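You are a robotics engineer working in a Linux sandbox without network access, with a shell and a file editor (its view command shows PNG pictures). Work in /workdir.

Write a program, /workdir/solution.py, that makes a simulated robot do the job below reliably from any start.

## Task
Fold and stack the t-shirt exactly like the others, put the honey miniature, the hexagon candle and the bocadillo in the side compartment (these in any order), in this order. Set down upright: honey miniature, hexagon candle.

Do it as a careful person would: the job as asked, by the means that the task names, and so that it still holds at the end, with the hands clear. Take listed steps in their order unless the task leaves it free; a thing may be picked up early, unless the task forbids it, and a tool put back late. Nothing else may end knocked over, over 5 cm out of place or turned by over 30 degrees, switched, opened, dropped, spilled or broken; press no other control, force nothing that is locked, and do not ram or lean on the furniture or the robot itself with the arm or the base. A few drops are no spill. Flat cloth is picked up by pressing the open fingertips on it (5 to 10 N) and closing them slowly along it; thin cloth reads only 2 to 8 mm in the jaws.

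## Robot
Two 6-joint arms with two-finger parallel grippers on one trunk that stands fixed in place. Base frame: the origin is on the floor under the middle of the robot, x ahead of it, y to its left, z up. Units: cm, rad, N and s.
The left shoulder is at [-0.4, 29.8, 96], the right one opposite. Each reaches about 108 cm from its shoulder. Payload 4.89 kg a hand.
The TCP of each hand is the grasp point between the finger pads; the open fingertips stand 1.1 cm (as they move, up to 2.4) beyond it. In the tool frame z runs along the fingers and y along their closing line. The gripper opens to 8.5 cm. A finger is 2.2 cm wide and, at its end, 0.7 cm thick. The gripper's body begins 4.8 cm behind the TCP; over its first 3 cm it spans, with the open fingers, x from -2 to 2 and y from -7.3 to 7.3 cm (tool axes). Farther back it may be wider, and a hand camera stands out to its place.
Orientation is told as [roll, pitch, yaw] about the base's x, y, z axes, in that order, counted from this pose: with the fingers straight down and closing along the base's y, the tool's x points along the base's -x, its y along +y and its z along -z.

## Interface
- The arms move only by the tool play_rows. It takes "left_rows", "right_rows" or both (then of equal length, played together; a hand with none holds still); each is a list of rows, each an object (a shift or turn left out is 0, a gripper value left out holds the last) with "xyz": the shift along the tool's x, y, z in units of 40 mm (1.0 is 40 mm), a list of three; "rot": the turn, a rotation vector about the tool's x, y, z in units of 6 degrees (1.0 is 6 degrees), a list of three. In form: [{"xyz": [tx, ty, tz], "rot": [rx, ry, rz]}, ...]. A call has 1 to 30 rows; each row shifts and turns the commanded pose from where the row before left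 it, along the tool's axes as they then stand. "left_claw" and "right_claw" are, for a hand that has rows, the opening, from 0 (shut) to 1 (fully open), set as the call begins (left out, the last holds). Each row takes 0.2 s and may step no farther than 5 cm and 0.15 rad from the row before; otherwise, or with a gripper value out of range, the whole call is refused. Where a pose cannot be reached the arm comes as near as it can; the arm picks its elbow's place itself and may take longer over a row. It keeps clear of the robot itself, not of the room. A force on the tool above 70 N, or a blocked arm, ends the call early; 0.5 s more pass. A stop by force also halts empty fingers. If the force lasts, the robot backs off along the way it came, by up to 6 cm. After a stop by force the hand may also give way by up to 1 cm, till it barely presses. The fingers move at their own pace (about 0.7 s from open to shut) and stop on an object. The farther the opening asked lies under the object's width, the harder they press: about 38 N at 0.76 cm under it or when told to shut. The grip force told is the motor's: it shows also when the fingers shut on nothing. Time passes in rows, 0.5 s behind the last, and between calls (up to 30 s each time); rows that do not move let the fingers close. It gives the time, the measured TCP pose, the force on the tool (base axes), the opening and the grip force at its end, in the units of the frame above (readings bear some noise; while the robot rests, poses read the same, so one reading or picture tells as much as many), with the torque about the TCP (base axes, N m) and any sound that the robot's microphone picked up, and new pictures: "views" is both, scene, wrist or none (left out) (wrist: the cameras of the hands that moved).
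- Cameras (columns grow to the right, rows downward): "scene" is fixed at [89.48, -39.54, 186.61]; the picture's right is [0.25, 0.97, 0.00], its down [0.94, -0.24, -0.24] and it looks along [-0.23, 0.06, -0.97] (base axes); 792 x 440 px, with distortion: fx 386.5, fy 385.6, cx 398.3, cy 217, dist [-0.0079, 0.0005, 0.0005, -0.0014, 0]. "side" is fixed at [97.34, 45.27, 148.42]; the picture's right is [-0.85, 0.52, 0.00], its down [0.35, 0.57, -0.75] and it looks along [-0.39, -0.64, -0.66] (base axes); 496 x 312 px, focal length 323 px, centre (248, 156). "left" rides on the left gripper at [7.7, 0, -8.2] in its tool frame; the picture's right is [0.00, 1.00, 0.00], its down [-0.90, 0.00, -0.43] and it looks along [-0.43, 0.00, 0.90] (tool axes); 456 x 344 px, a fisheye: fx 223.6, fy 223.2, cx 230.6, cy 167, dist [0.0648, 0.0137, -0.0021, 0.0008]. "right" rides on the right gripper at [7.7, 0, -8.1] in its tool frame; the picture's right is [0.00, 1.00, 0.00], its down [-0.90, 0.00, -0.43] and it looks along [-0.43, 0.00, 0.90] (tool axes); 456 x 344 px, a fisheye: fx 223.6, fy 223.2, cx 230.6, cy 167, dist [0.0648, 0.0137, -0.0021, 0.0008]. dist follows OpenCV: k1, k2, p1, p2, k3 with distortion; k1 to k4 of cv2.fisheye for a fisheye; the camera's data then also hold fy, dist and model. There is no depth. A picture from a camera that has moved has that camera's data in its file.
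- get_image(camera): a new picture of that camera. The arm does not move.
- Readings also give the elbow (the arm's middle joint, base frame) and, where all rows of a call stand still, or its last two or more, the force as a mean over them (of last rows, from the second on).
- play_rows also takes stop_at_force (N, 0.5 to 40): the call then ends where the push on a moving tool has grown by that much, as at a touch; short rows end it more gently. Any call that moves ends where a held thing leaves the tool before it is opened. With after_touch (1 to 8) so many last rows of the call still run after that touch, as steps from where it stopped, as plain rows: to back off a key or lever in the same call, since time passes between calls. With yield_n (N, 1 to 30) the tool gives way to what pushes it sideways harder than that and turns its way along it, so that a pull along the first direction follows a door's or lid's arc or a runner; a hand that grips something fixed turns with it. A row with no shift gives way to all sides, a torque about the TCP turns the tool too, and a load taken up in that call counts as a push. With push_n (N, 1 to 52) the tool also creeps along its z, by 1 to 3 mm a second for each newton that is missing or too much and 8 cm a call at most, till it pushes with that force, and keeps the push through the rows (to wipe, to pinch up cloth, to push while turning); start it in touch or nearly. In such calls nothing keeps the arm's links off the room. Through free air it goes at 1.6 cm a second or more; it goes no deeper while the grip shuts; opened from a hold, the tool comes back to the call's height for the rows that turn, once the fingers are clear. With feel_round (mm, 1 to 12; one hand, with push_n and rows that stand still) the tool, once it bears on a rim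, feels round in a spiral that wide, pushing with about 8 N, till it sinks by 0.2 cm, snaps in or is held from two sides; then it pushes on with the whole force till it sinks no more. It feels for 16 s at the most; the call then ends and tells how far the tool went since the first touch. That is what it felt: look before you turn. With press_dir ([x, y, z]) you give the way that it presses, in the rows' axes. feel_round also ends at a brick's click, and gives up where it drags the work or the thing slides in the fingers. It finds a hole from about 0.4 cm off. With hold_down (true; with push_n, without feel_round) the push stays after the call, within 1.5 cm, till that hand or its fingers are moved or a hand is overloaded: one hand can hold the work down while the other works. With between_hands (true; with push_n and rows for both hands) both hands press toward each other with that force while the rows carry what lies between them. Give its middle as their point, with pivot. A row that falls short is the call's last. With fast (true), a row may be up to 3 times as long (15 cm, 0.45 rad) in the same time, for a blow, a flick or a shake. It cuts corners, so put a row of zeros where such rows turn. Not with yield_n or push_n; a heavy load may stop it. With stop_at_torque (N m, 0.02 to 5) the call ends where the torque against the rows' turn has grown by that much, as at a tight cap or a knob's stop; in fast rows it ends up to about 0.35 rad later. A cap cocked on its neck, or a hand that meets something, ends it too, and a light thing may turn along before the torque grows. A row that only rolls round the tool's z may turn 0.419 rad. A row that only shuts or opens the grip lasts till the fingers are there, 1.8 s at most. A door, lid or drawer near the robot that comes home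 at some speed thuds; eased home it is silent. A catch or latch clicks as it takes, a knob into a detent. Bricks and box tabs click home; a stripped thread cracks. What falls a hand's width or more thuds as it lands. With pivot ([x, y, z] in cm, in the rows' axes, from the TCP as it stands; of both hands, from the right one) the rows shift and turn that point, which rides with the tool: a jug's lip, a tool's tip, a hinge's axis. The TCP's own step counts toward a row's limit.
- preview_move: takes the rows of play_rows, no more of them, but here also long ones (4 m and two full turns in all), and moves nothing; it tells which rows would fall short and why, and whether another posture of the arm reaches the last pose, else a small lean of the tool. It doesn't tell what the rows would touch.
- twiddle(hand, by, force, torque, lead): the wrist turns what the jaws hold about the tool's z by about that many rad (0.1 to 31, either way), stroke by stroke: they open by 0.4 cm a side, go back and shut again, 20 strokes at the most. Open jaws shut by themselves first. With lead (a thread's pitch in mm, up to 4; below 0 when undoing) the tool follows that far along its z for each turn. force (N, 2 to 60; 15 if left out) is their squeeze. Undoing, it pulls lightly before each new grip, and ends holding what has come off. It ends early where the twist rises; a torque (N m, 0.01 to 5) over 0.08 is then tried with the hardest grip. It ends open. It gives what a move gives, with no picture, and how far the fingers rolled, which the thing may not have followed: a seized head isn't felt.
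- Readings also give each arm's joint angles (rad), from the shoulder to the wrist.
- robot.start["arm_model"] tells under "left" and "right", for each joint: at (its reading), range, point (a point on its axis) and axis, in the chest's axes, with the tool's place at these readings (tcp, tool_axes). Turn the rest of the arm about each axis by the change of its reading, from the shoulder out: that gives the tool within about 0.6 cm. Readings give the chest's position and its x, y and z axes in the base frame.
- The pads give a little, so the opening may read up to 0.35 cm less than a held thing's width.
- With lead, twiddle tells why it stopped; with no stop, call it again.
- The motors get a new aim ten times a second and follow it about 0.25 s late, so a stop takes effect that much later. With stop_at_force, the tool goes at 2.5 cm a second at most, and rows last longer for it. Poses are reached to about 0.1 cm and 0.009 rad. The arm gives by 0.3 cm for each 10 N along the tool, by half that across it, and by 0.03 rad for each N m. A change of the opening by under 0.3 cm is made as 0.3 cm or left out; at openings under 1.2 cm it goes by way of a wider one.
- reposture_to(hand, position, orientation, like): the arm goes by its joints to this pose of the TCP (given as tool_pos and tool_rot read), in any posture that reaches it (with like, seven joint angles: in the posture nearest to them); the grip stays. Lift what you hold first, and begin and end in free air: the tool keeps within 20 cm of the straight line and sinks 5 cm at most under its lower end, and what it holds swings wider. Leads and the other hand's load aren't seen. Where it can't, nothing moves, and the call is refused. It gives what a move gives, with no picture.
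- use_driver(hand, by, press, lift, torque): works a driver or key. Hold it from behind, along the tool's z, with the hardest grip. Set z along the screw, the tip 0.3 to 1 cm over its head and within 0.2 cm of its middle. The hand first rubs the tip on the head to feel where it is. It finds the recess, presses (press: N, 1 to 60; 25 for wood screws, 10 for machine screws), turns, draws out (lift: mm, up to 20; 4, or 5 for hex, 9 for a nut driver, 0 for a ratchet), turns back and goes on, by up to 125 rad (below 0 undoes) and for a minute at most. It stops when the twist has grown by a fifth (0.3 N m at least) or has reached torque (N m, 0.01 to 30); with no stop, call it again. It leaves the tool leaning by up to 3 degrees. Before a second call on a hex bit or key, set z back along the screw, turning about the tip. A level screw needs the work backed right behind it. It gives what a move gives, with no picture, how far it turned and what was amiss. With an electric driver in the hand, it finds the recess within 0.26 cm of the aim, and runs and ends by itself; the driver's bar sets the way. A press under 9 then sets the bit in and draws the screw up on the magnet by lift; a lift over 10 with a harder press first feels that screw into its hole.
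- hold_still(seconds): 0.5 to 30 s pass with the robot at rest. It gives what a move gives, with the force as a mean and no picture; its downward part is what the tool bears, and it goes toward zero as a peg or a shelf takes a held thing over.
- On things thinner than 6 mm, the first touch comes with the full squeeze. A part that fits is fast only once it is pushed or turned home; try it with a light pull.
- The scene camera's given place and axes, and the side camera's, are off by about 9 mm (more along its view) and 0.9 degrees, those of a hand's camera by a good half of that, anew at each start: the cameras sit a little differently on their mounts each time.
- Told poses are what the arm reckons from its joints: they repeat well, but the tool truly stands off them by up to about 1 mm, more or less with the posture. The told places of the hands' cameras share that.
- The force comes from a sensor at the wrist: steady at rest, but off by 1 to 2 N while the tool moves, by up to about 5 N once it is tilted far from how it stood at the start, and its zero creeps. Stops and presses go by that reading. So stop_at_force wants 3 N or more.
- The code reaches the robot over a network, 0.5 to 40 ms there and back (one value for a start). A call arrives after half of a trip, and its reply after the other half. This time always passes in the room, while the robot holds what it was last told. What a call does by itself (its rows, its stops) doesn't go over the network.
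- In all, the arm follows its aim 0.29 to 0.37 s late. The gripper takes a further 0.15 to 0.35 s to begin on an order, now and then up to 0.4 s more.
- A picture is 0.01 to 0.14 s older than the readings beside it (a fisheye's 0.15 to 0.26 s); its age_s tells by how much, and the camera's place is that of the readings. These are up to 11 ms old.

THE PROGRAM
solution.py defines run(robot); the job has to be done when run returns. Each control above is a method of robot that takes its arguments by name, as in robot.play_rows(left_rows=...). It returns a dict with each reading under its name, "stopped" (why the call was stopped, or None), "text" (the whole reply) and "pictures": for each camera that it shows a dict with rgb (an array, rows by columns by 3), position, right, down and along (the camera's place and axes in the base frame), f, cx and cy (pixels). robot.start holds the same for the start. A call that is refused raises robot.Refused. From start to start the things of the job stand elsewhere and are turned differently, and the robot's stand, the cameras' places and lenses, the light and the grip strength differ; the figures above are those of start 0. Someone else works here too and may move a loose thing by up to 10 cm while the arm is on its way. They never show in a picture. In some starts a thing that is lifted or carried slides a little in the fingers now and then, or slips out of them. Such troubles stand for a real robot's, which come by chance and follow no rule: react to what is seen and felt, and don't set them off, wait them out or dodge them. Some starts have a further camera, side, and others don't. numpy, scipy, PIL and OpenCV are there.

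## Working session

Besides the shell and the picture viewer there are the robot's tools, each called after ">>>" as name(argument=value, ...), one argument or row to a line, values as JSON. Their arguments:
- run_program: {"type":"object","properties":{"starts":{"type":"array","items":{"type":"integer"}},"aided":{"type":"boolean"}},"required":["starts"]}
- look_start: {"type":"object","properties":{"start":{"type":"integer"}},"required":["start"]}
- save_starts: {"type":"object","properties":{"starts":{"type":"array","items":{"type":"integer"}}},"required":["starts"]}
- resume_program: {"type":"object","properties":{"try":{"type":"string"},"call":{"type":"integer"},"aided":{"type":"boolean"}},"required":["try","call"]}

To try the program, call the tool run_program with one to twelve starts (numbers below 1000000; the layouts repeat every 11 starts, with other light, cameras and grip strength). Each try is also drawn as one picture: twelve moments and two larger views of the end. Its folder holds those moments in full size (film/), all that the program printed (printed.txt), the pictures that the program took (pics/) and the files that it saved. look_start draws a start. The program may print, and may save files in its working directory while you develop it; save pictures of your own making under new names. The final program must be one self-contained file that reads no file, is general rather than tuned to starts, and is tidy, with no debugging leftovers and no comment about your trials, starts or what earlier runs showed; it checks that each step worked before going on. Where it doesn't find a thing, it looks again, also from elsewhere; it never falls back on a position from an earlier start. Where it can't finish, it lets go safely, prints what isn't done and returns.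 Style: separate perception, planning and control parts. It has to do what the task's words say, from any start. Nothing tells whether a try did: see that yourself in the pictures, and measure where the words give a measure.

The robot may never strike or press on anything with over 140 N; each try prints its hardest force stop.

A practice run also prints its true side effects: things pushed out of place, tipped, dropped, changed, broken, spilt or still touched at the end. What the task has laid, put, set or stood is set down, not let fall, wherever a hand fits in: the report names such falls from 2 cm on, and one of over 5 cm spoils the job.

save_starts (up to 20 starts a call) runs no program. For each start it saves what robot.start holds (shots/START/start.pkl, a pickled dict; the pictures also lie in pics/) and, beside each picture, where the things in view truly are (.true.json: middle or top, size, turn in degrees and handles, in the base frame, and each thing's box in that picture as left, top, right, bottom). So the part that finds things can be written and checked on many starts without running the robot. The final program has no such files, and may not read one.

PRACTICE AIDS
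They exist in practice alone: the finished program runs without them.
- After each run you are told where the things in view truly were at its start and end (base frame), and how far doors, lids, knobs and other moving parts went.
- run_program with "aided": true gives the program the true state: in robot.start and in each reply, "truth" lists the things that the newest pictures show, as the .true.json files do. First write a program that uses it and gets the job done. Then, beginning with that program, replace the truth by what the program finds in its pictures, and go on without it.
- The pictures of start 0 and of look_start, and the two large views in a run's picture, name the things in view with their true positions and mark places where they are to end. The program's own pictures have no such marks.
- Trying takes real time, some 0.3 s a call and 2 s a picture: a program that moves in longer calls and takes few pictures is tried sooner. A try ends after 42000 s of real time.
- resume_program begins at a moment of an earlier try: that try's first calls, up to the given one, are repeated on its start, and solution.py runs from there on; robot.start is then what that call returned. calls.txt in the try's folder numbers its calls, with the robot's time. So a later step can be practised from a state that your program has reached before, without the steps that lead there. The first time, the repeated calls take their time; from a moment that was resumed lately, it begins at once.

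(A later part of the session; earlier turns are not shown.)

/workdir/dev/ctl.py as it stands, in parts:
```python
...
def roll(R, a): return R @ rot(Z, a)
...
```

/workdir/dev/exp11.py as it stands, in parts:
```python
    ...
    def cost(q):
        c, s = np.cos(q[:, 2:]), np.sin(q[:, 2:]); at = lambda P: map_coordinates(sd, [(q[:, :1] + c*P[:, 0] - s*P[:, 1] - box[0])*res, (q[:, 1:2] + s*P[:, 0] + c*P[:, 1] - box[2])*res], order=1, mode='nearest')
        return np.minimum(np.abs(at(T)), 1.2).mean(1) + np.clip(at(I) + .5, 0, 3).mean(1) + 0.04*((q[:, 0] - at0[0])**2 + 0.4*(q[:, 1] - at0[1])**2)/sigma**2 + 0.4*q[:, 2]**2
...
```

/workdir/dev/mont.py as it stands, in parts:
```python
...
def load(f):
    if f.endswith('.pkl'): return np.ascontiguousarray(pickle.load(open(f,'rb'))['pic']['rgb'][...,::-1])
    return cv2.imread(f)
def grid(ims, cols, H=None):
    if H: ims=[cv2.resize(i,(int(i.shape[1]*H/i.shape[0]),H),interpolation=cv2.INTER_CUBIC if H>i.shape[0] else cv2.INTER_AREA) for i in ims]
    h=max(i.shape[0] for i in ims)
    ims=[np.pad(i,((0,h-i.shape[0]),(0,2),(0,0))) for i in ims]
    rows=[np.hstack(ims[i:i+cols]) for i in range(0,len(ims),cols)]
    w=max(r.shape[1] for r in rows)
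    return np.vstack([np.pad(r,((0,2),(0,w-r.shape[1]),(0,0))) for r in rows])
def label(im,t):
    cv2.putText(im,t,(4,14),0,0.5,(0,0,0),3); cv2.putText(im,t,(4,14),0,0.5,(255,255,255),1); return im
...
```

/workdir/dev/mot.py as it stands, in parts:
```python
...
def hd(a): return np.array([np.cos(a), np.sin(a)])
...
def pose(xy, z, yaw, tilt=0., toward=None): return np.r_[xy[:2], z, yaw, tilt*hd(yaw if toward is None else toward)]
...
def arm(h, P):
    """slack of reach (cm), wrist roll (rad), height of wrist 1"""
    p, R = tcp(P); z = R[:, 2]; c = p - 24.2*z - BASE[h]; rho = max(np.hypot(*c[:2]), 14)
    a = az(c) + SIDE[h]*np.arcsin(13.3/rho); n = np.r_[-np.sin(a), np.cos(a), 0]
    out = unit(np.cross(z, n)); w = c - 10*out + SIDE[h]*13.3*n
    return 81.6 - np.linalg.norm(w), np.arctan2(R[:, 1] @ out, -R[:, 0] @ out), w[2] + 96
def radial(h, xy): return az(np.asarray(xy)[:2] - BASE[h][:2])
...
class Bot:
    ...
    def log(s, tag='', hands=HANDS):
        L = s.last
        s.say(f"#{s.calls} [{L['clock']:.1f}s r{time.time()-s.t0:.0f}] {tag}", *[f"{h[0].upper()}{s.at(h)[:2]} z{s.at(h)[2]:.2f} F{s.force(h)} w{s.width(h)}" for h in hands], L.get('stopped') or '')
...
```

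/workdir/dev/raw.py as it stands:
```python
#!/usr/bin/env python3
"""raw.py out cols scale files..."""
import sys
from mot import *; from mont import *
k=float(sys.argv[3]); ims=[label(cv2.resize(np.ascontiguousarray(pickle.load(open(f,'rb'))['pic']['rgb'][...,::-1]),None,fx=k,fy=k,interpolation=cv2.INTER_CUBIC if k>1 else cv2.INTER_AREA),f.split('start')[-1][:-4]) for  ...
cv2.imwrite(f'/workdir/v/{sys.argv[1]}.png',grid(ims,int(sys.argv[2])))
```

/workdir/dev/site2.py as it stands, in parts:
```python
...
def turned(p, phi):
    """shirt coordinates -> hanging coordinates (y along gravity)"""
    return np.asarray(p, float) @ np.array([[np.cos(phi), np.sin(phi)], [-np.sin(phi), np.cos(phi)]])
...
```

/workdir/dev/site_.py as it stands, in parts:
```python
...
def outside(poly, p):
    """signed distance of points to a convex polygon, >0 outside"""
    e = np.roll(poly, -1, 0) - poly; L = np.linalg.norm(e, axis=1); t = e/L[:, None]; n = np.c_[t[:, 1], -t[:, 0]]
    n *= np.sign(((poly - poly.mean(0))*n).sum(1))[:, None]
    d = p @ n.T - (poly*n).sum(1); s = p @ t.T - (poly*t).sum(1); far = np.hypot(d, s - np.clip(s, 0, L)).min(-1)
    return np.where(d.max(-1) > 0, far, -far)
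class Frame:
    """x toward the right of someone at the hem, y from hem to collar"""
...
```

```bash
cd /workdir/dev; python raw.py a 4 1 ../runs/011_start{0,1,3,5,7,9}/0[23]hang_left.pkl; cat ../runs/011_start5/log.txt | cut -c1-200
```

```text
{'face': 1, 'tilt': 5, 'xs': 13.5, 'ws': 3, 'deep': 1.7, 'roll': 0.1, 'xc': 0, 'ul': 0.9, 'hl': 0.0, 'back': 0.0, 'sg': 1, 'off': 3, 'lean': 1.0, 'over': 1.5, 'wa': 4.5, 'hem': 9.5, 'uo': 1.2, 'p1': 6
face 1 pile [ 62.5 -12.3] 240.00000000000003
   press r 74.64 4.9
#8 [14.6s r340]   shut L[49.8  3.2] z104.06 F[ 2.3 -1.4  1.7] w8.51 R[ 99.4 -76. ] z75.05 F[1.9 1.8 7.4] w0.34 
#9 [19.1s r485] hung L[49.8  3.2] z104.05 F[ 2.4 -1.6  1.4] w8.51 R[ 76. -27.] z140.02 F[ 2.2  0.2 -2.3] w0.3 
  hang [ 70.8 -31.4 106. ] [ 80.1 -28.6  89.8] [ 73.6 -28.6  92.3] [ 75.9 -27.1 140.1] [ 73.4 -29.8 114.3]
  hang [ 70.8 -31.3 106. ] [ 80.2 -27.8  89.8] [ 73.6 -28.2  92.3] [ 75.9 -27.1 140.1] [ 73.4 -29.7 114.3]
#15 [28.1s r701] air grasp L[ 80.8 -30.4] z90.72 F[ 2.3 -1.6 -0.6] w0.0 R[ 76. -27.] z140.02 F[ 2.6  0.4 -2.3] w0.3 
  hang [ 70.7 -31.1 106. ] [ 80.9 -27.5  89.7] [ 73.5 -28.   92.3] [ 75.9 -27.1 140.1] [ 73.4 -29.7 114.3]
  hang [ 70.7 -31.  105.9] [ 81.  -27.7  89.7] [ 73.6 -28.1  92.2] [ 75.9 -27.1 140.1] [ 73.4 -29.7 114.3]
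#22 [40.7s r991] air grasp L[ 81.7 -30.8] z90.60 F[ 2.2 -1.8  0.6] w0.19 R[ 76. -27.] z140.01 F[ 2.7  0.3 -2. ] w0.3 
#23 [44.0s r1086] level L[ 57.8 -19.4] z111.93 F[ 1.5 -1.5 -0.4] w0.19 R[ 65.3 -62.5] z108.07 F[ 2.3  1.  -1.2] w0.3 
   stretch 45.5 0.41
   stretch 47.0 0.74
   stretch 48.5 1.14
   stretch 50.0 1.72
  == diag [-7.9 37.2 18.2] [ 9.8 40.3 37.8] [ 2.9 42.  11.4] [-39.   39.7  33.5] [-21.9  42.3  14.7] top 40.8
#30 [51.5s r1275] laid L[ 84.2 -12. ] z80.86 F[ 0.9 -1.6  0.2] w0.19 R[ 88.1 -61.1] z77.38 F[ 1.6  0.7 -0.8] w0.3 
  == laid [10.1 27.6  0.2] [14.7  4.8  0.4] [24.2 32.9  2.5] [-23.   33.4   1. ] [ 1.4 42.7  0.3] top 4.2
collar 0.41 [ 1.1 41.4] -0.02 free [ 0.6 41.4] hem0 [ 9.3 28.4]
way [-0.8  0.1 -0.1] [ 2.3 -0.1  0.1] dev 8.881784197001252e-16 8.881784197001252e-16
   press l 74.67 -0.2 r 74.65 3.3
   press l 74.67 4.1 r 74.64 4.3
#39 [63.4s r1429]   shut L[ 60.1 -36.4] z74.78 F[ 0.5 -0.6  5.5] w0.19 R[ 78.4 -56.2] z74.69 F[ 0.6 -0.1  4.6] w0.19 
#40 [67.5s r1577] over pile L[ 51.6 -17. ] z122.07 F[ 1.  -1.3  1.2] w0.15 R[ 75.1 -30.5] z122.16 F[-0.5  0.2 -0.4] w0.19 
   stretch 28.0 0.53
   stretch 29.0 0.9
   stretch 30.0 1.64
  == sh [-19.1   8.7   4.1] [6.2 5.  4.1] [12.1  9.8 31.8] [-30.4  10.5  35.8] [-6.7 10.8 45.7] top 47.1
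  == u [-18.4   7.1  -4.5] [7.3 5.1 0.3] [ 13.2 -12.7   7.5] [-26.7 -16.1  10.8] [-6.7 -9.9 20.6] top 21.9
#49 [76.7s r1790] half laid L[ 52.1 -13.5] z81.12 F[ 0.8 -1.8  0.9] w0.15 R[ 77.7 -28.1] z81.15 F[-0.4  0.4 -0.9] w0.19 
  == half [-18.4   7.6  -4.5] [7.3 5.2 0.4] [10.1 -2.1 -4. ] [-25.8   3.7  -4.4] [-6.8  9.4  0.8] top 2.6
[ 9.6 -9.9] [8.7 5.7] [-25.8   3.8] [-20.   -8.9]
   press l 79.60 6.4 r 79.64 5.0
#59 [92.3s r2235]   shut L[64.1 -3.7] z79.94 F[ 1.6 -1.   7.8] w0.68 R[ 56.8 -16.2] z79.93 F[ 1.3 -0.1  6.4] w0.65 
#60 [95.2s r2361] line A L[62.4 -2.6] z112.28 F[ 0.1 -0.3 -1.3] w0.65 R[ 55.  -15.2] z112.29 F[ 0.5  0.  -1.1] w0.61 
   stretch 15.4 2.17
  == a [6.  9.7 8.8] [ 6.   8.  28.8] [ 8.4  0.3 21.1] [1.6 1.8 1. ] [ 4.1  9.9 25.5] top 34.9
#67 [101.8s r2597] z laid L[60.3 -1.3] z81.51 F[ 1.7 -3.   2.1] w0.46 R[ 52.9 -14.2] z81.58 F[ 3.   0.8 -1.4] w0.53 
[-2.1  0.8 -0.7] [ 1.   1.  -0.3]
  == done [-0.4  9.6  0.2] [4.7 6.6 0.2] [-3.   0.7  1. ] [1.7 2.  0.1] [-0.   9.7  1. ] top 3.8
[  8.9 -10.2] [8.2 9.8] [-8.2 10.6] [ -8.1 -10.8]
#79 [110.2s r2681] end L[46.6  2.9] z92.12 F[ 1.8 -1.2  1.6] w8.51 R[ 55.4 -15.9] z112.11 F[-0.1  0.  -0.2] w8.51 
```

View /workdir/v/a.png

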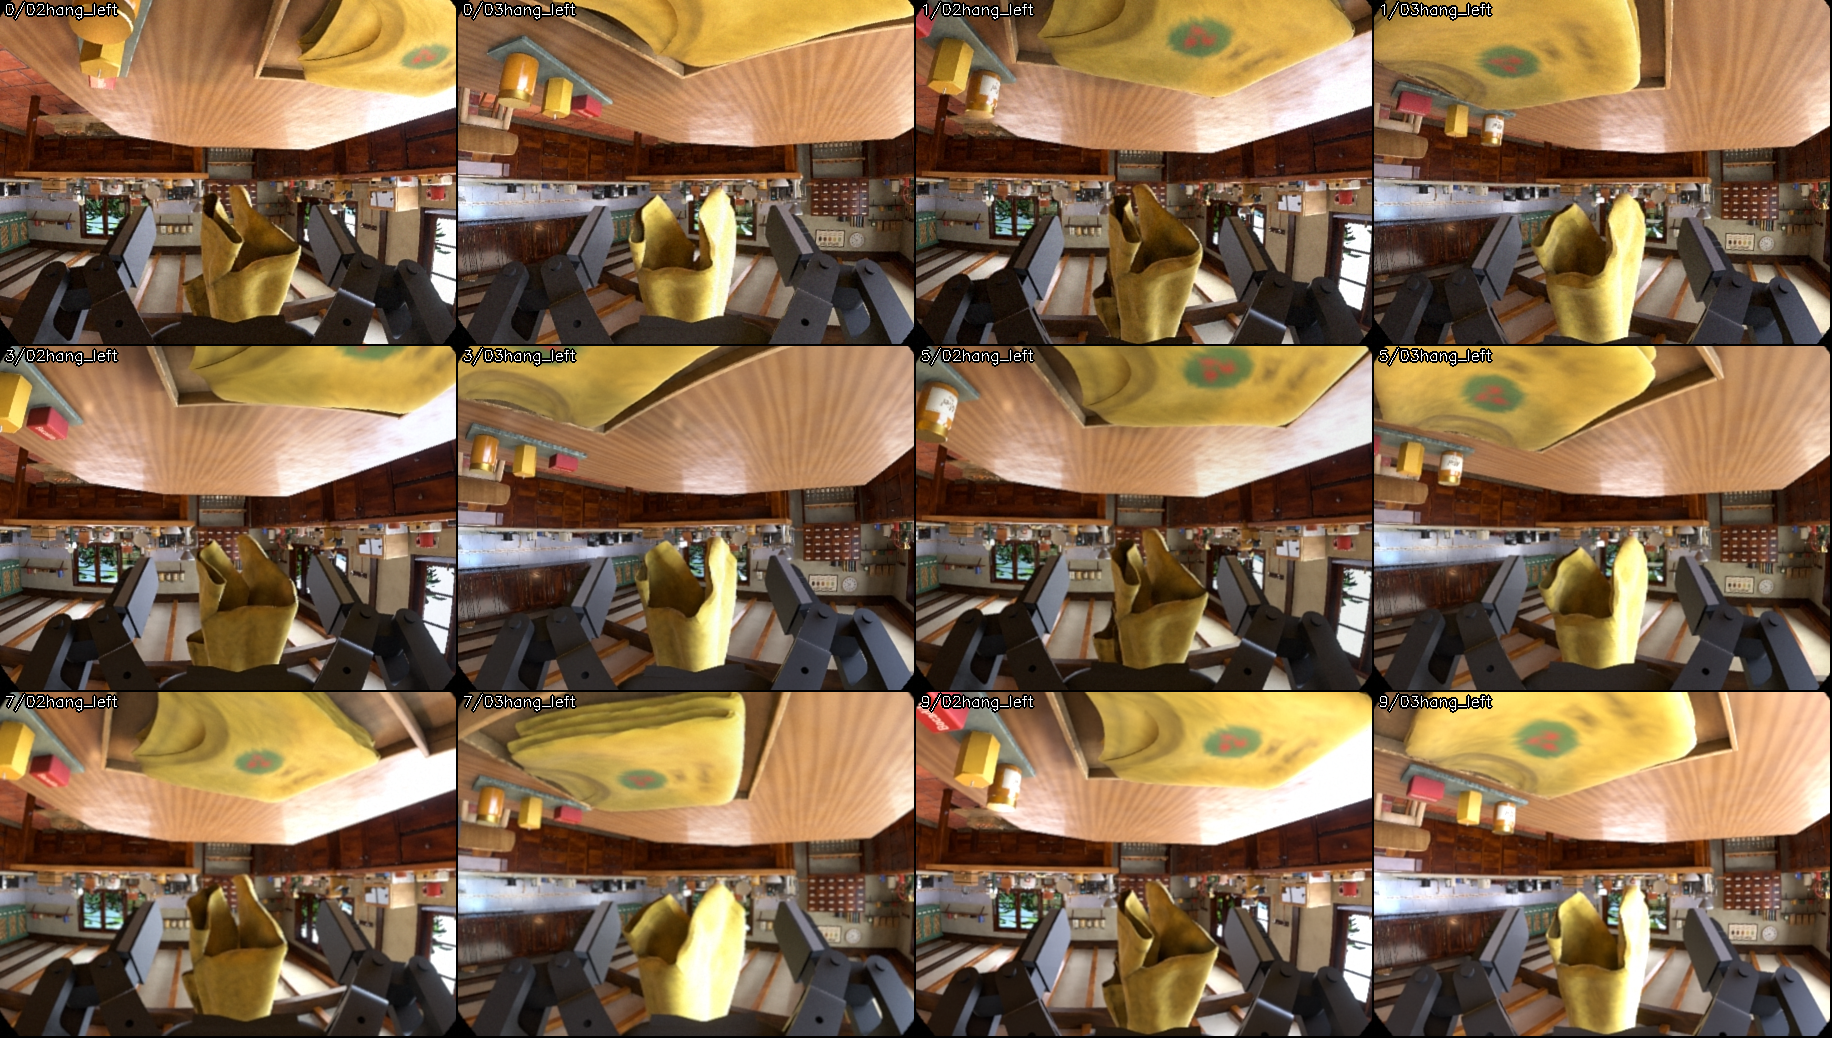

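```bash
cd /workdir/dev; python - <<'E'
import pickle,glob
from mot import *
for run in ('011',):
  for f in sorted(glob.glob(f'../runs/{run}_start*/03hang_left.pkl')):
    d=pickle.load(open(f,'rb')); t=[t for t in d['truth'] or [] if t['name']=='yellow t-shirt']
    if not t: continue
    k=np.vstack([t[0]['own_corners'],t[0]['neck']])
    print(f[8:20], *(k[[1,2,0,4]]-[76,-27,140]), [l.split(' w')[1].split()[0] for l in open(f.rsplit('/',1)[0]+'/log.txt') if 'air grasp' in l])
print(d['state'].keys())
for S,l in (((76,-27,153),1.4),((70,-27,153),1.4),((70,-22,150),1.3),((66,-22,150),1.3),((66,-22,148),1.05),((70,-22,148),1.2)):
    P=pose(S,S[2],.3,l,radial('right',S)); print(S,l,np.round(arm('right',P),2))
    for lean in (1.3,1.45,1.57):
        a=radial('left',S)-.3; P=pose(np.array(S[:2])+[4,0],S[2]-50-3,a,lean); Q=pose(np.array(S[:2])+[4,0]-19*hd(a),S[2]-50,a,lean); print('    L',lean,np.round(arm('left',P),2),np.round(arm('left',Q),2))
E
grep -h -E "air grasp|stretch|== laid" ../runs/011_start*/log.txt | cut -c1-150 | head -90
```

```text
011_start0/0 [  4.4  -0.7 -49.5] [ -3.9  -0.8 -47.5] [ -1.9  -6.3 -33.9] [ -3.4  -4.6 -25.4] ['0.16']
011_start1/0 [  3.6  -1.4 -50.4] [ -3.   -1.3 -48.2] [ -5.1  -3.3 -34.6] [ -1.6  -2.9 -26. ] ['0.0', '0.0', '0.0']
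011_start10/ [  3.9  -0.6 -49.4] [ -8.4   0.  -47.2] [  0.2   0.8 -34.3] [  1.3  -3.3 -25.4] ['0.2']
011_start14/ [  2.5  -1.8 -49.5] [ -7.6   2.2 -47.6] [ -4.5  -3.9 -33.7] [  1.2  -3.2 -25.1] ['0.31']
011_start20/ [  4.4  -0.7 -49.2] [ -2.2  -0.7 -47.4] [ -3.9  -4.  -33.6] [ -1.8  -2.3 -25.3] ['0.15']
011_start3/0 [  4.2  -0.1 -49.2] [ -1.8  -1.4 -47.6] [ -3.9  -4.2 -33.3] [ -1.1  -2.5 -26. ] ['0.2']
011_start4/0 [  3.8  -1.2 -50.1] [ -3.3  -1.6 -47.8] [ -2.8  -6.7 -34.6] [ -4.5  -3.7 -25.7] ['0.23']
011_start5/0 [  4.2  -0.8 -50.2] [ -2.4  -1.2 -47.7] [ -5.2  -4.3 -34. ] [ -2.6  -2.7 -25.7] ['0.0', '0.19']
011_start6/0 [  3.1   2.5 -48.8] [ -1.   -2.7 -46.9] [  2.8  -6.2 -33.1] [ -1.2  -5.3 -24.9] ['0.0', '0.0', '0.16']
011_start7/0 [  3.5  -0.2 -50.4] [ -2.8  -1.7 -47.8] [ -2.9  -6.8 -34.6] [ -3.9  -4.  -25.8] ['0.21']
011_start8/0 [ -0.2   1.6 -50.3] [ -2.1  -3.4 -47.4] [  1.8  -3.7 -35.1] [  0.3  -4.6 -25.4] ['0.32']
011_start9/0 [  4.3  -0.6 -49.6] [ -2.6  -0.7 -47.6] [ -3.   -4.3 -34. ] [ -1.8  -2.5 -25.7] ['0.17']
dict_keys(['stopped', 'taken', 'truth'])
(76, -27, 153) 1.4 [ 15.3  -0.1 147.7]
    L 1.3 [ 8.6  0.2 97.7] [ 25.9   0.3 100.8]
    L 1.45 [ 7.6  0.1 93.3] [24.9  0.1 96.4]
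    L 1.57 [ 6.1  0.  90. ] [23.2  0.  93. ]
(70, -27, 153) 1.4 [ 19.   -0.1 147.7]
    L 1.3 [13.   0.2 97.7] [ 30.2   0.3 100.9]
    L 1.45 [11.9  0.1 93.3] [29.1  0.1 96.4]
    L 1.57 [10.4  0.  90. ] [27.4  0.  93. ]
(70, -22, 150) 1.3 [ 18.5  -0.1 147.5]
    L 1.3 [16.6  0.2 94.7] [34.   0.3 97.9]
    L 1.45 [15.3  0.1 90.3] [32.6  0.1 93.4]
    L 1.57 [13.6  0.  87. ] [30.6  0.  90. ]
(66, -22, 150) 1.3 [ 20.8  -0.1 147.5]
    L 1.3 [19.5  0.2 94.7] [37.   0.3 98. ]
    L 1.45 [18.2  0.1 90.3] [35.5  0.1 93.4]
    L 1.57 [16.4  0.  87. ] [33.4  0.  90. ]
(66, -22, 148) 1.05 [ 16.1  -0.1 152.7]
    L 1.3 [19.4  0.2 92.7] [37.   0.3 96. ]
    L 1.45 [17.9  0.1 88.3] [35.3  0.1 91.4]
    L 1.57 [16.1  0.  85. ] [33.1  0.  88. ]
(70, -22, 148) 1.2 [ 17.9  -0.1 148.4]
    L 1.3 [16.5  0.2 92.7] [34.1  0.3 95.9]
    L 1.45 [15.1  0.1 88.3] [32.5  0.1 91.4]
    L 1.57 [13.3  0.  85. ] [30.4  0.  88. ]
#15 [26.1s r513] air grasp L[ 80.9 -30.3] z91.40 F[ 0.9 -0.5 -0.8] w0.16 R[ 76. -27.] z139.97 F[-0.6 -0.5 -1.9] w0.24 
   stretch 45.5 0.67
   stretch 47.0 0.83
   stretch 48.5 0.66
   stretch 50.0 1.28
   stretch 51.5 1.91
  == laid [ 8.2 29.2  0.3] [12.3  5.6  0.8] [22.1 33.8  1.4] [-25.   36.6   0.6] [-0.3 44.6  0.3] top 3.6
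   stretch 28.0 0.58
   stretch 29.0 1.22
   stretch 15.4 0.93
   stretch 16.2 3.12
#15 [28.1s r675] air grasp L[ 80.2 -31.1] z90.53 F[-1.1  0.6  1.2] w0.0 R[ 76. -27.] z139.99 F[0.1 0.8 3.1] w0.29 
#22 [39.0s r916] air grasp L[ 80.4 -31. ] z90.37 F[-1.2  0.1  2.1] w0.0 R[ 76. -27.] z139.96 F[0.6 1.6 2.2] w0.29 
#29 [49.4s r1158] air grasp L[ 80.6 -31.3] z90.24 F[-0.9  0.   1.5] w0.0 R[ 76.1 -27. ] z139.92 F[0.7 1.1 2.9] w0.29 
   stretch 45.5 0.03
   stretch 47.0 0.64
   stretch 48.5 0.59
   stretch 50.0 0.87
   stretch 51.5 0.01
   stretch 53.0 0.23
   stretch 54.5 0.42
  == laid [ -3.6  50.5 -74.2] [-12.5  44.6 -74.2] [-20.8  41.1 -68.2] [-20.3  63.6 -73.1] [-13.7  54.3 -72.5] top -67.1
#15 [25.6s r604] air grasp L[ 80.4 -30.2] z91.47 F[-1.4  2.3 -0.9] w0.2 R[ 76.  -27.1] z140.02 F[-1.  -0.6 -0.7] w0.24 
   stretch 45.5 1.26
   stretch 47.0 0.94
   stretch 48.5 1.24
   stretch 50.0 2.0
  == laid [10.3 28.9  0.3] [16.6  2.9  1.4] [21.9 21.8  0.7] [-20.3  33.4   3.8] [ 1.2 34.5  0.3] top 6.0
#15 [27.1s r669] air grasp L[ 79.  -31.4] z91.37 F[ 1.4  0.8 -0.2] w0.31 R[ 75.9 -27. ] z139.98 F[-0.2 -1.  -0.1] w0.24 
   stretch 45.5 0.49
   stretch 47.0 0.9
   stretch 48.5 0.62
   stretch 50.0 1.04
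   stretch 51.5 0.88
   stretch 53.0 2.29
  == laid [ 9.1 35.2  0.7] [15.6  9.1  0.5] [21.2 33.7  0.4] [-23.5  37.8   2.7] [-2.5 44.4  0.3] top 7.1
   stretch 27.0 0.35
   stretch 28.0 0.86
   stretch 29.0 2.39
   stretch 15.4 0.67
   stretch 16.2 1.36
#15 [24.1s r579] air grasp L[ 80.9 -30.3] z91.68 F[-1.6 -0.3  1.1] w0.15 R[ 75.9 -27. ] z140.05 F[-0.1 -1.6 -1.5] w0.24 
   stretch 45.5 0.15
   stretch 47.0 0.61
   stretch 48.5 1.1
   stretch 50.0 1.84
  == laid [11.9 32.9  1. ] [15.9 10.2  1.5] [21.4 24.5  0.2] [-19.   35.    0.6] [ 0.9 38.2  0.3] top 6.8
   stretch 27.1 0.36
   stretch 28.1 0.2
   stretch 29.1 0.45
#15 [29.7s r616] air grasp L[ 80.7 -29.7] z91.74 F[ 1.1  1.5 -1.1] w0.2 R[ 76.1 -27. ] z139.94 F[ 1.1 -0.1 -2.6] w0.24 
   stretch 45.5 0.38
   stretch 47.0 0.78
   stretch 48.5 1.05
   stretch 50.0 1.5
  == laid [ 8.8 29.2  0.3] [14.7  5.2  0.9] [22.8 28.5  3.8] [-23.8  35.    0.7] [ 1.6 40.9  0.3] top 4.6
   stretch 26.0 0.33
   stretch 27.0 1.12
   stretch 15.4 0.75
   stretch 16.2 2.36
#15 [33.4s r786] air grasp L[ 80.4 -30.8] z90.76 F[ 2.6 -3.   3.9] w0.23 R[ 76.  -27.1] z140.01 F[-0.4 -2.7 -3.9] w0.27 
   stretch 45.5 0.53
   stretch 47.0 -0.04
   stretch 48.5 0.41
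   stretch 50.0 0.42
   stretch 51.5 0.96
   stretch 53.0 1.67
  == laid [ 9.  29.6  0.3] [14.7  3.8  0.3] [22.2 32.9  2.4] [-24.2  33.7   0.7] [ 0.3 42.7  0.3] top 3.4
   stretch 22.0 0.73
   stretch 23.0 1.61
   stretch 15.4 0.09
   stretch 16.2 0.91
   stretch 17.0 2.72
#15 [28.1s r701] air grasp L[ 80.8 -30.4] z90.72 F[ 2.3 -1.6 -0.6] w0.0 R[ 76. -27.] z140.02 F[ 2.6  0.4 -2.3] w0.3 
#22 [40.7s r991] air grasp L[ 81.7 -30.8] z90.60 F[ 2.2 -1.8  0.6] w0.19 R[ 76. -27.] z140.01 F[ 2.7  0.3 -2. ] w0.3 
   stretch 45.5 0.41
   stretch 47.0 0.74
   stretch 48.5 1.14
   stretch 50.0 1.72
  == laid [10.1 27.6  0.2] [14.7  4.8  0.4] [24.2 32.9  2.5] [-23.   33.4   1. ] [ 1.4 42.7  0.3] top 4.2
   stretch 28.0 0.53
   stretch 29.0 0.9
   stretch 30.0 1.64
   stretch 15.4 2.17
#15 [24.7s r574] air grasp L[ 79.7 -27.1] z92.07 F[-0.8  2.7 -0.4] w0.0 R[ 76. -27.] z139.91 F[ 0.8 -0.8  0.2] w0.24 
#22 [38.1s r902] air grasp L[ 80.1 -27.7] z92.10 F[-1.1  2.7  0.3] w0.0 R[ 76. -27.] z139.96 F[ 1.1 -0.1  0.1] w0.24 
#29 [48.5s r1160] air grasp L[ 80.3 -28.1] z91.98 F[-0.8  2.8  0.1] w0.16 R[ 76. -27.] z139.90 F[ 0.6 -0.2  0.5] w0.24 
   stretch 45.5 0.2
   stretch 47.0 0.25
   stretch 48.5 0.33
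```

```bash
cd /workdir/dev; cat > site3.py <<'E'
from site2 import *
PHI = np.radians(33.7); AHEAD = np.array([np.sin(PHI), np.cos(PHI)])*[1, 1]
AHEAD = turned((0, 1), -PHI)
def up_site(d, xs=13.5, drag=4.):
    R, L = np.array((-23, 33)), np.array((15, 2)); pin = (-xs, 39.5), (xs, 39.5)
    G = np.stack(np.meshgrid(np.arange(0, 160, 1.), np.arange(-130, 130, 1.), indexing='ij'), -1)
    field = {k: outside(d[k], G) for k in ('table', 'hamper', 'board')}
    X, Y, A = np.meshgrid(np.arange(25, 105, 1.), np.arange(-80, 60, 1.), np.radians(np.arange(172, 261, 4)), indexing='ij')
    c = np.stack([X, Y], -1).reshape(-1, 2); A = A.ravel(); keep = (outside(d['table'], c) < 0) & (outside(d['hamper'], c) > 0); c, A = c[keep], A[keep]
    ey = np.c_[np.cos(A), np.sin(A)]; ex = np.c_[ey[:, 1], -ey[:, 0]]
    W = lambda p: c + p[0]*ex + (p[1] - 41)*ey
    at = lambda k, p: map_coordinates(field[k], (W(p) + [0, 130]).T, order=1, mode='nearest')
    top = [(-24, 32), (-19, 36), (-13, 40), (-5, 44), (5, 44), (13, 40), (19, 36), (24, 32)]
    m = {}
    for p in pin: m['ham', p] = at('hamper', p) - 3.5; m['tab', p] = -at('table', p) - 3
    for p in [(0, 43), (7, 42), (-7, 42)]: m['ham', p] = at('hamper', p); m['tab', p] = -at('table', p)
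    m['board'] = np.min([at('board', p + AHEAD*drag*(p[0] > -10)) for p in top] + [at('board', p) for p in [(-12, 30), (0, 33), (12, 30), (20, 24), (5, 22), (15, 15), (15, 5)]], 0) - 1.5
    for p in [(15, 2), (24, 32), (-24, 32), (0, 14), (-15, 25)]: m['on', p] = 5 - at('table', p)
    for h, p, r in [('right', R, 104), ('left', L, 108), ('right', pin[0], 100), ('left', pin[1], 100)]: m['reach', tuple(p)] = r - np.linalg.norm(W(p) - BASE[h][:2], axis=1)
    m['reach L0'] = 110 - np.linalg.norm(W(L + AHEAD*(26 + drag)) - BASE['left'][:2], axis=1)
    for h, p in (('right', R), ('left', L)): m['near', h] = np.linalg.norm(W(p + AHEAD*(26 + drag)) - BASE[h][:2], axis=1) - 30
    M = np.array(list(m.values())); cost = np.exp(-np.clip(M, -30, 30)/1.5).sum(0) + .3*(A - np.radians(225))**2; i = cost.argmin()
    F = Frame(W((0, 0))[i], A[i]); return F, [(k, round(float(M[j, i]), 1)) for j, k in sorted(enumerate(m), key=lambda t: M[t[0], i])[:3]]
if __name__ == '__main__':
    import cv2; from mont import *
    ims = []; print(AHEAD)
    for L, d in pickle.load(open('layouts.pkl', 'rb')).items():
        f = lambda p: (np.array(p)[..., :2] - d['o']) @ d['A'].T; g = lambda p: np.round(np.stack([(f(p)[..., 0] + 12)*3.2, (90 - f(p)[..., 1])*3.2], -1)).astype(int)
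        im = np.full((310, 440, 3), 255, np.uint8); cv2.polylines(im, [g(d['table'])], True, (0, 0, 0), 2)
        for k in ('hamper', 'board'): cv2.fillPoly(im, [g(d[k])], (60, 100, 160))
        for h, c in (('left', (0, 160, 0)), ('right', (200, 0, 0))): cv2.circle(im, tuple(g(BASE[h])), int(100*3.2), c, 1)
        t = time.time(); F, m = up_site(d, 14.5); print(L, round(np.degrees(F.a)), F((0, 41)), m, round(time.time() - t, 1))
        P = np.array([[15, 2], [16, 25], [21, 25], [24.5, 32], [15, 40], [5, 44], [0, 42.5], [-5, 44], [-15, 40], [-24.5, 32]]); cv2.polylines(im, [g(F(P))], True, (0, 0, 255), 2)
        cv2.polylines(im, [g(F(P[[0, -1]] + AHEAD*30))], False, (255, 0, 255), 1)
        for sg in (1, -1): cv2.circle(im, tuple(g(F((sg*14.5, 39.5)))), 4, (0, 0, 0), -1)
        ims.append(label(im, str(L)))
    cv2.imwrite('../v/a.png', grid(ims, 4))
E
python site3.py
```

```text
[0.6 0.8]
0 228 [ 80. -39.] [('board', 3.9), (('ham', (14.5, 39.5)), 3.9), (('reach', (14.5, 39.5)), 4.9)] 0.3
1 236 [ 52. -37.] [('board', 1.8), (('tab', (14.5, 39.5)), 6.3), (('tab', (7, 42)), 8.3)] 0.3
2 220 [79. -9.] [(('reach', (np.int64(-23), np.int64(33))), 7.9), (('tab', (14.5, 39.5)), 8.8), (('tab', (-14.5, 39.5)), 10.9)] 0.2
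3 228 [ 82. -38.] [(('ham', (14.5, 39.5)), 3.9), (('reach', (14.5, 39.5)), 4.2), (('reach', (np.int64(-23), np.int64(33))), 5.4)] 0.2
4 228 [ 82. -40.] [(('ham', (14.5, 39.5)), 2.6), (('reach', (14.5, 39.5)), 2.8), (('reach', (np.int64(-23), np.int64(33))), 5.3)] 0.2
5 224 [ 70. -48.] [('board', 3.0), (('ham', (14.5, 39.5)), 4.1), (('reach', (14.5, 39.5)), 4.1)] 0.3
6 224 [ 80. -39.] [(('reach', (14.5, 39.5)), 4.8), (('ham', (14.5, 39.5)), 4.9), ('board', 6.3)] 0.2
7 236 [ 50. -39.] [('board', 1.7), (('ham', (-14.5, 39.5)), 6.6), (('ham', (-7, 42)), 8.4)] 0.3
8 216 [ 59. -52.] [('board', 4.4), (('ham', (14.5, 39.5)), 4.8), (('reach', (14.5, 39.5)), 6.7)] 0.3
9 236 [ 55. -36.] [('board', 1.7), (('ham', (-14.5, 39.5)), 7.5), (('ham', (14.5, 39.5)), 7.6)] 0.3
10 212 [49. -9.] [(('ham', (-14.5, 39.5)), 4.2), ('board', 5.2), (('tab', (14.5, 39.5)), 5.6)] 0.2
```

View /workdir/v/a.png

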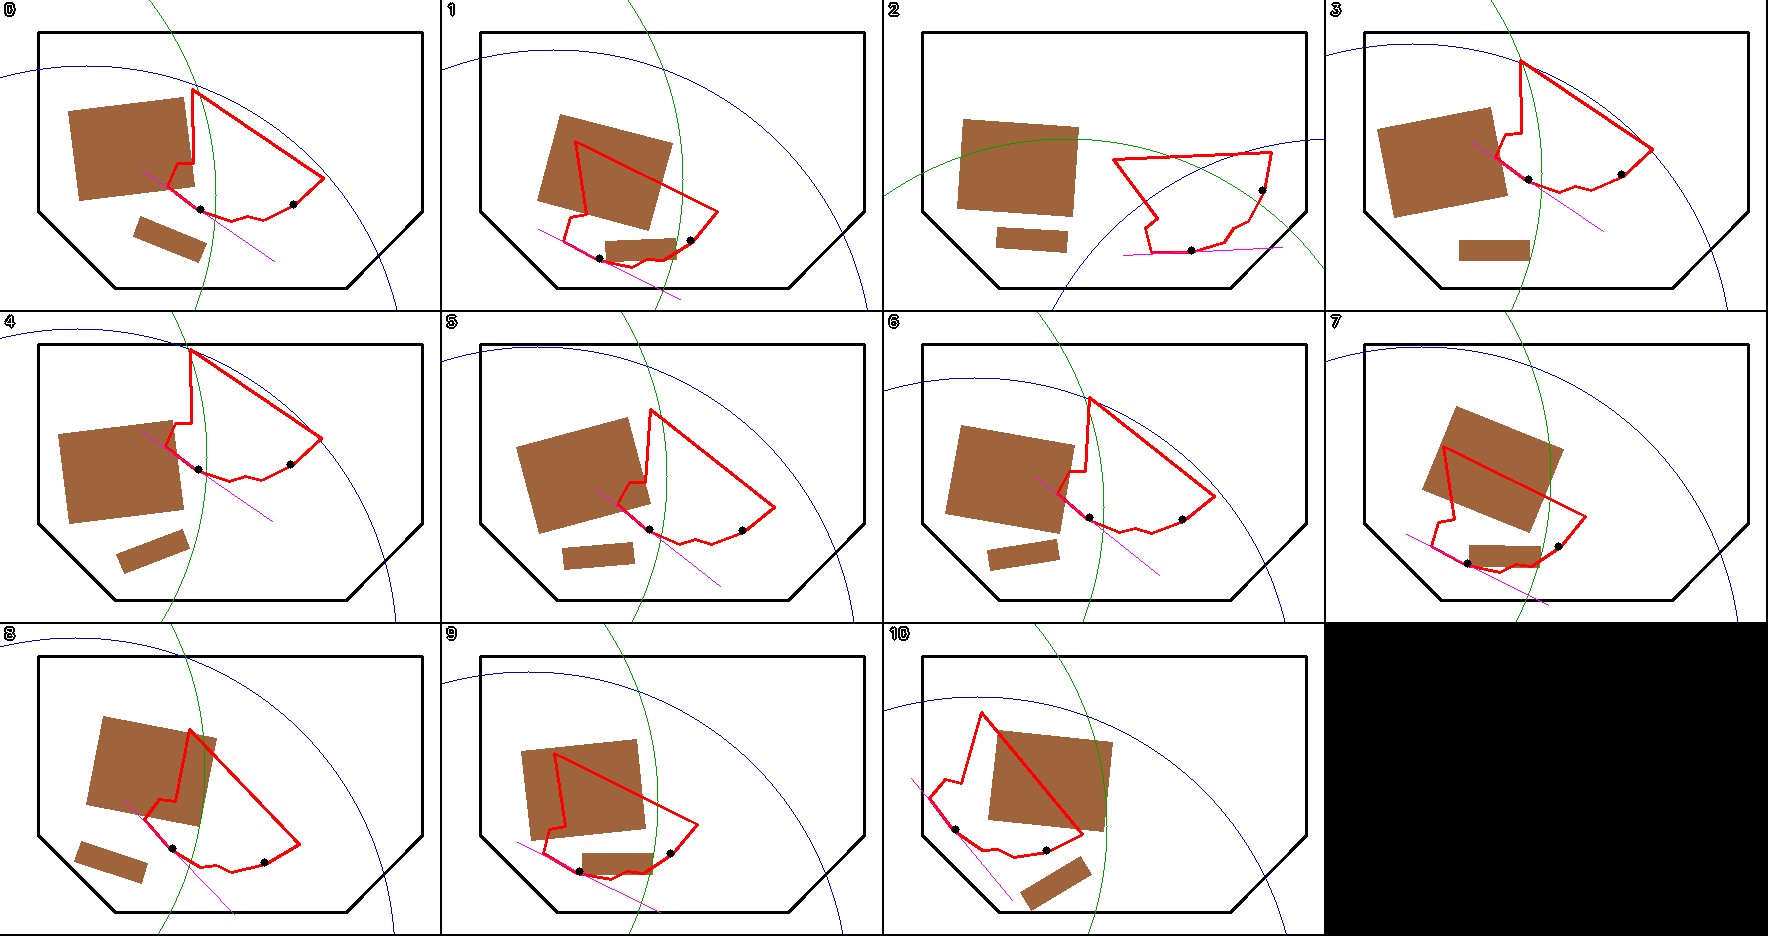

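```bash
cd /workdir/dev; python - <<'E'
s=open('site3.py').read()
i=s.index("    m['board'] ="); j=s.index('\n',i)
s=s[:i]+"""    hull = np.array([(15, 2), (26, 33), (15 + drag*.6, 39.5 + drag*.8), (5 + drag*.6, 44 + drag*.8), (-5 + drag*.5, 44 + drag*.7), (-15, 40), (-25, 32)])
    B = d['board']; m['board'] = np.min([outside(hull, np.c_[((p - c)*ex).sum(1), ((p - c)*ey).sum(1) + 41]) for p in np.vstack([B, (B + np.roll(B, 1, 0))/2])], 0) - .5"""+s[j:]
open('site3.py','w').write(s)
E
python site3.py
```

```text
[0.6 0.8]
0 232 [ 80. -38.] [(('ham', (14.5, 39.5)), 4.1), ('board', 4.5), (('reach', (14.5, 39.5)), 5.6)] 0.4
1 232 [ 79. -43.] [(('ham', (14.5, 39.5)), 2.3), (('reach', (14.5, 39.5)), 2.5), ('board', 4.4)] 0.4
2 220 [79. -9.] [(('reach', (np.int64(-23), np.int64(33))), 7.9), (('tab', (14.5, 39.5)), 8.8), (('tab', (-14.5, 39.5)), 10.9)] 0.3
3 228 [ 82. -38.] [(('ham', (14.5, 39.5)), 3.9), (('reach', (14.5, 39.5)), 4.2), (('reach', (np.int64(-23), np.int64(33))), 5.4)] 0.4
4 228 [ 82. -40.] [(('ham', (14.5, 39.5)), 2.6), (('reach', (14.5, 39.5)), 2.8), (('reach', (np.int64(-23), np.int64(33))), 5.3)] 0.4
5 224 [ 71. -48.] [('board', 2.9), (('reach', (14.5, 39.5)), 3.5), (('ham', (14.5, 39.5)), 3.6)] 0.4
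6 228 [ 80. -39.] [(('reach', (14.5, 39.5)), 4.9), (('ham', (14.5, 39.5)), 5.0), ('board', 6.3)] 0.4
7 184 [42. -5.] [(('ham', (-14.5, 39.5)), 3.5), (('tab', (14.5, 39.5)), 4.0), ('board', 4.2)] 0.4
8 220 [ 60. -53.] [('board', 4.5), (('reach', (14.5, 39.5)), 5.3), (('ham', (14.5, 39.5)), 5.6)] 0.4
9 228 [ 84. -41.] [(('ham', (14.5, 39.5)), 0.3), (('reach', (14.5, 39.5)), 0.7), (('reach', (np.int64(-23), np.int64(33))), 3.2)] 0.4
10 212 [49. -9.] [(('ham', (-14.5, 39.5)), 4.2), ('board', 5.3), (('tab', (14.5, 39.5)), 5.6)] 0.4
```

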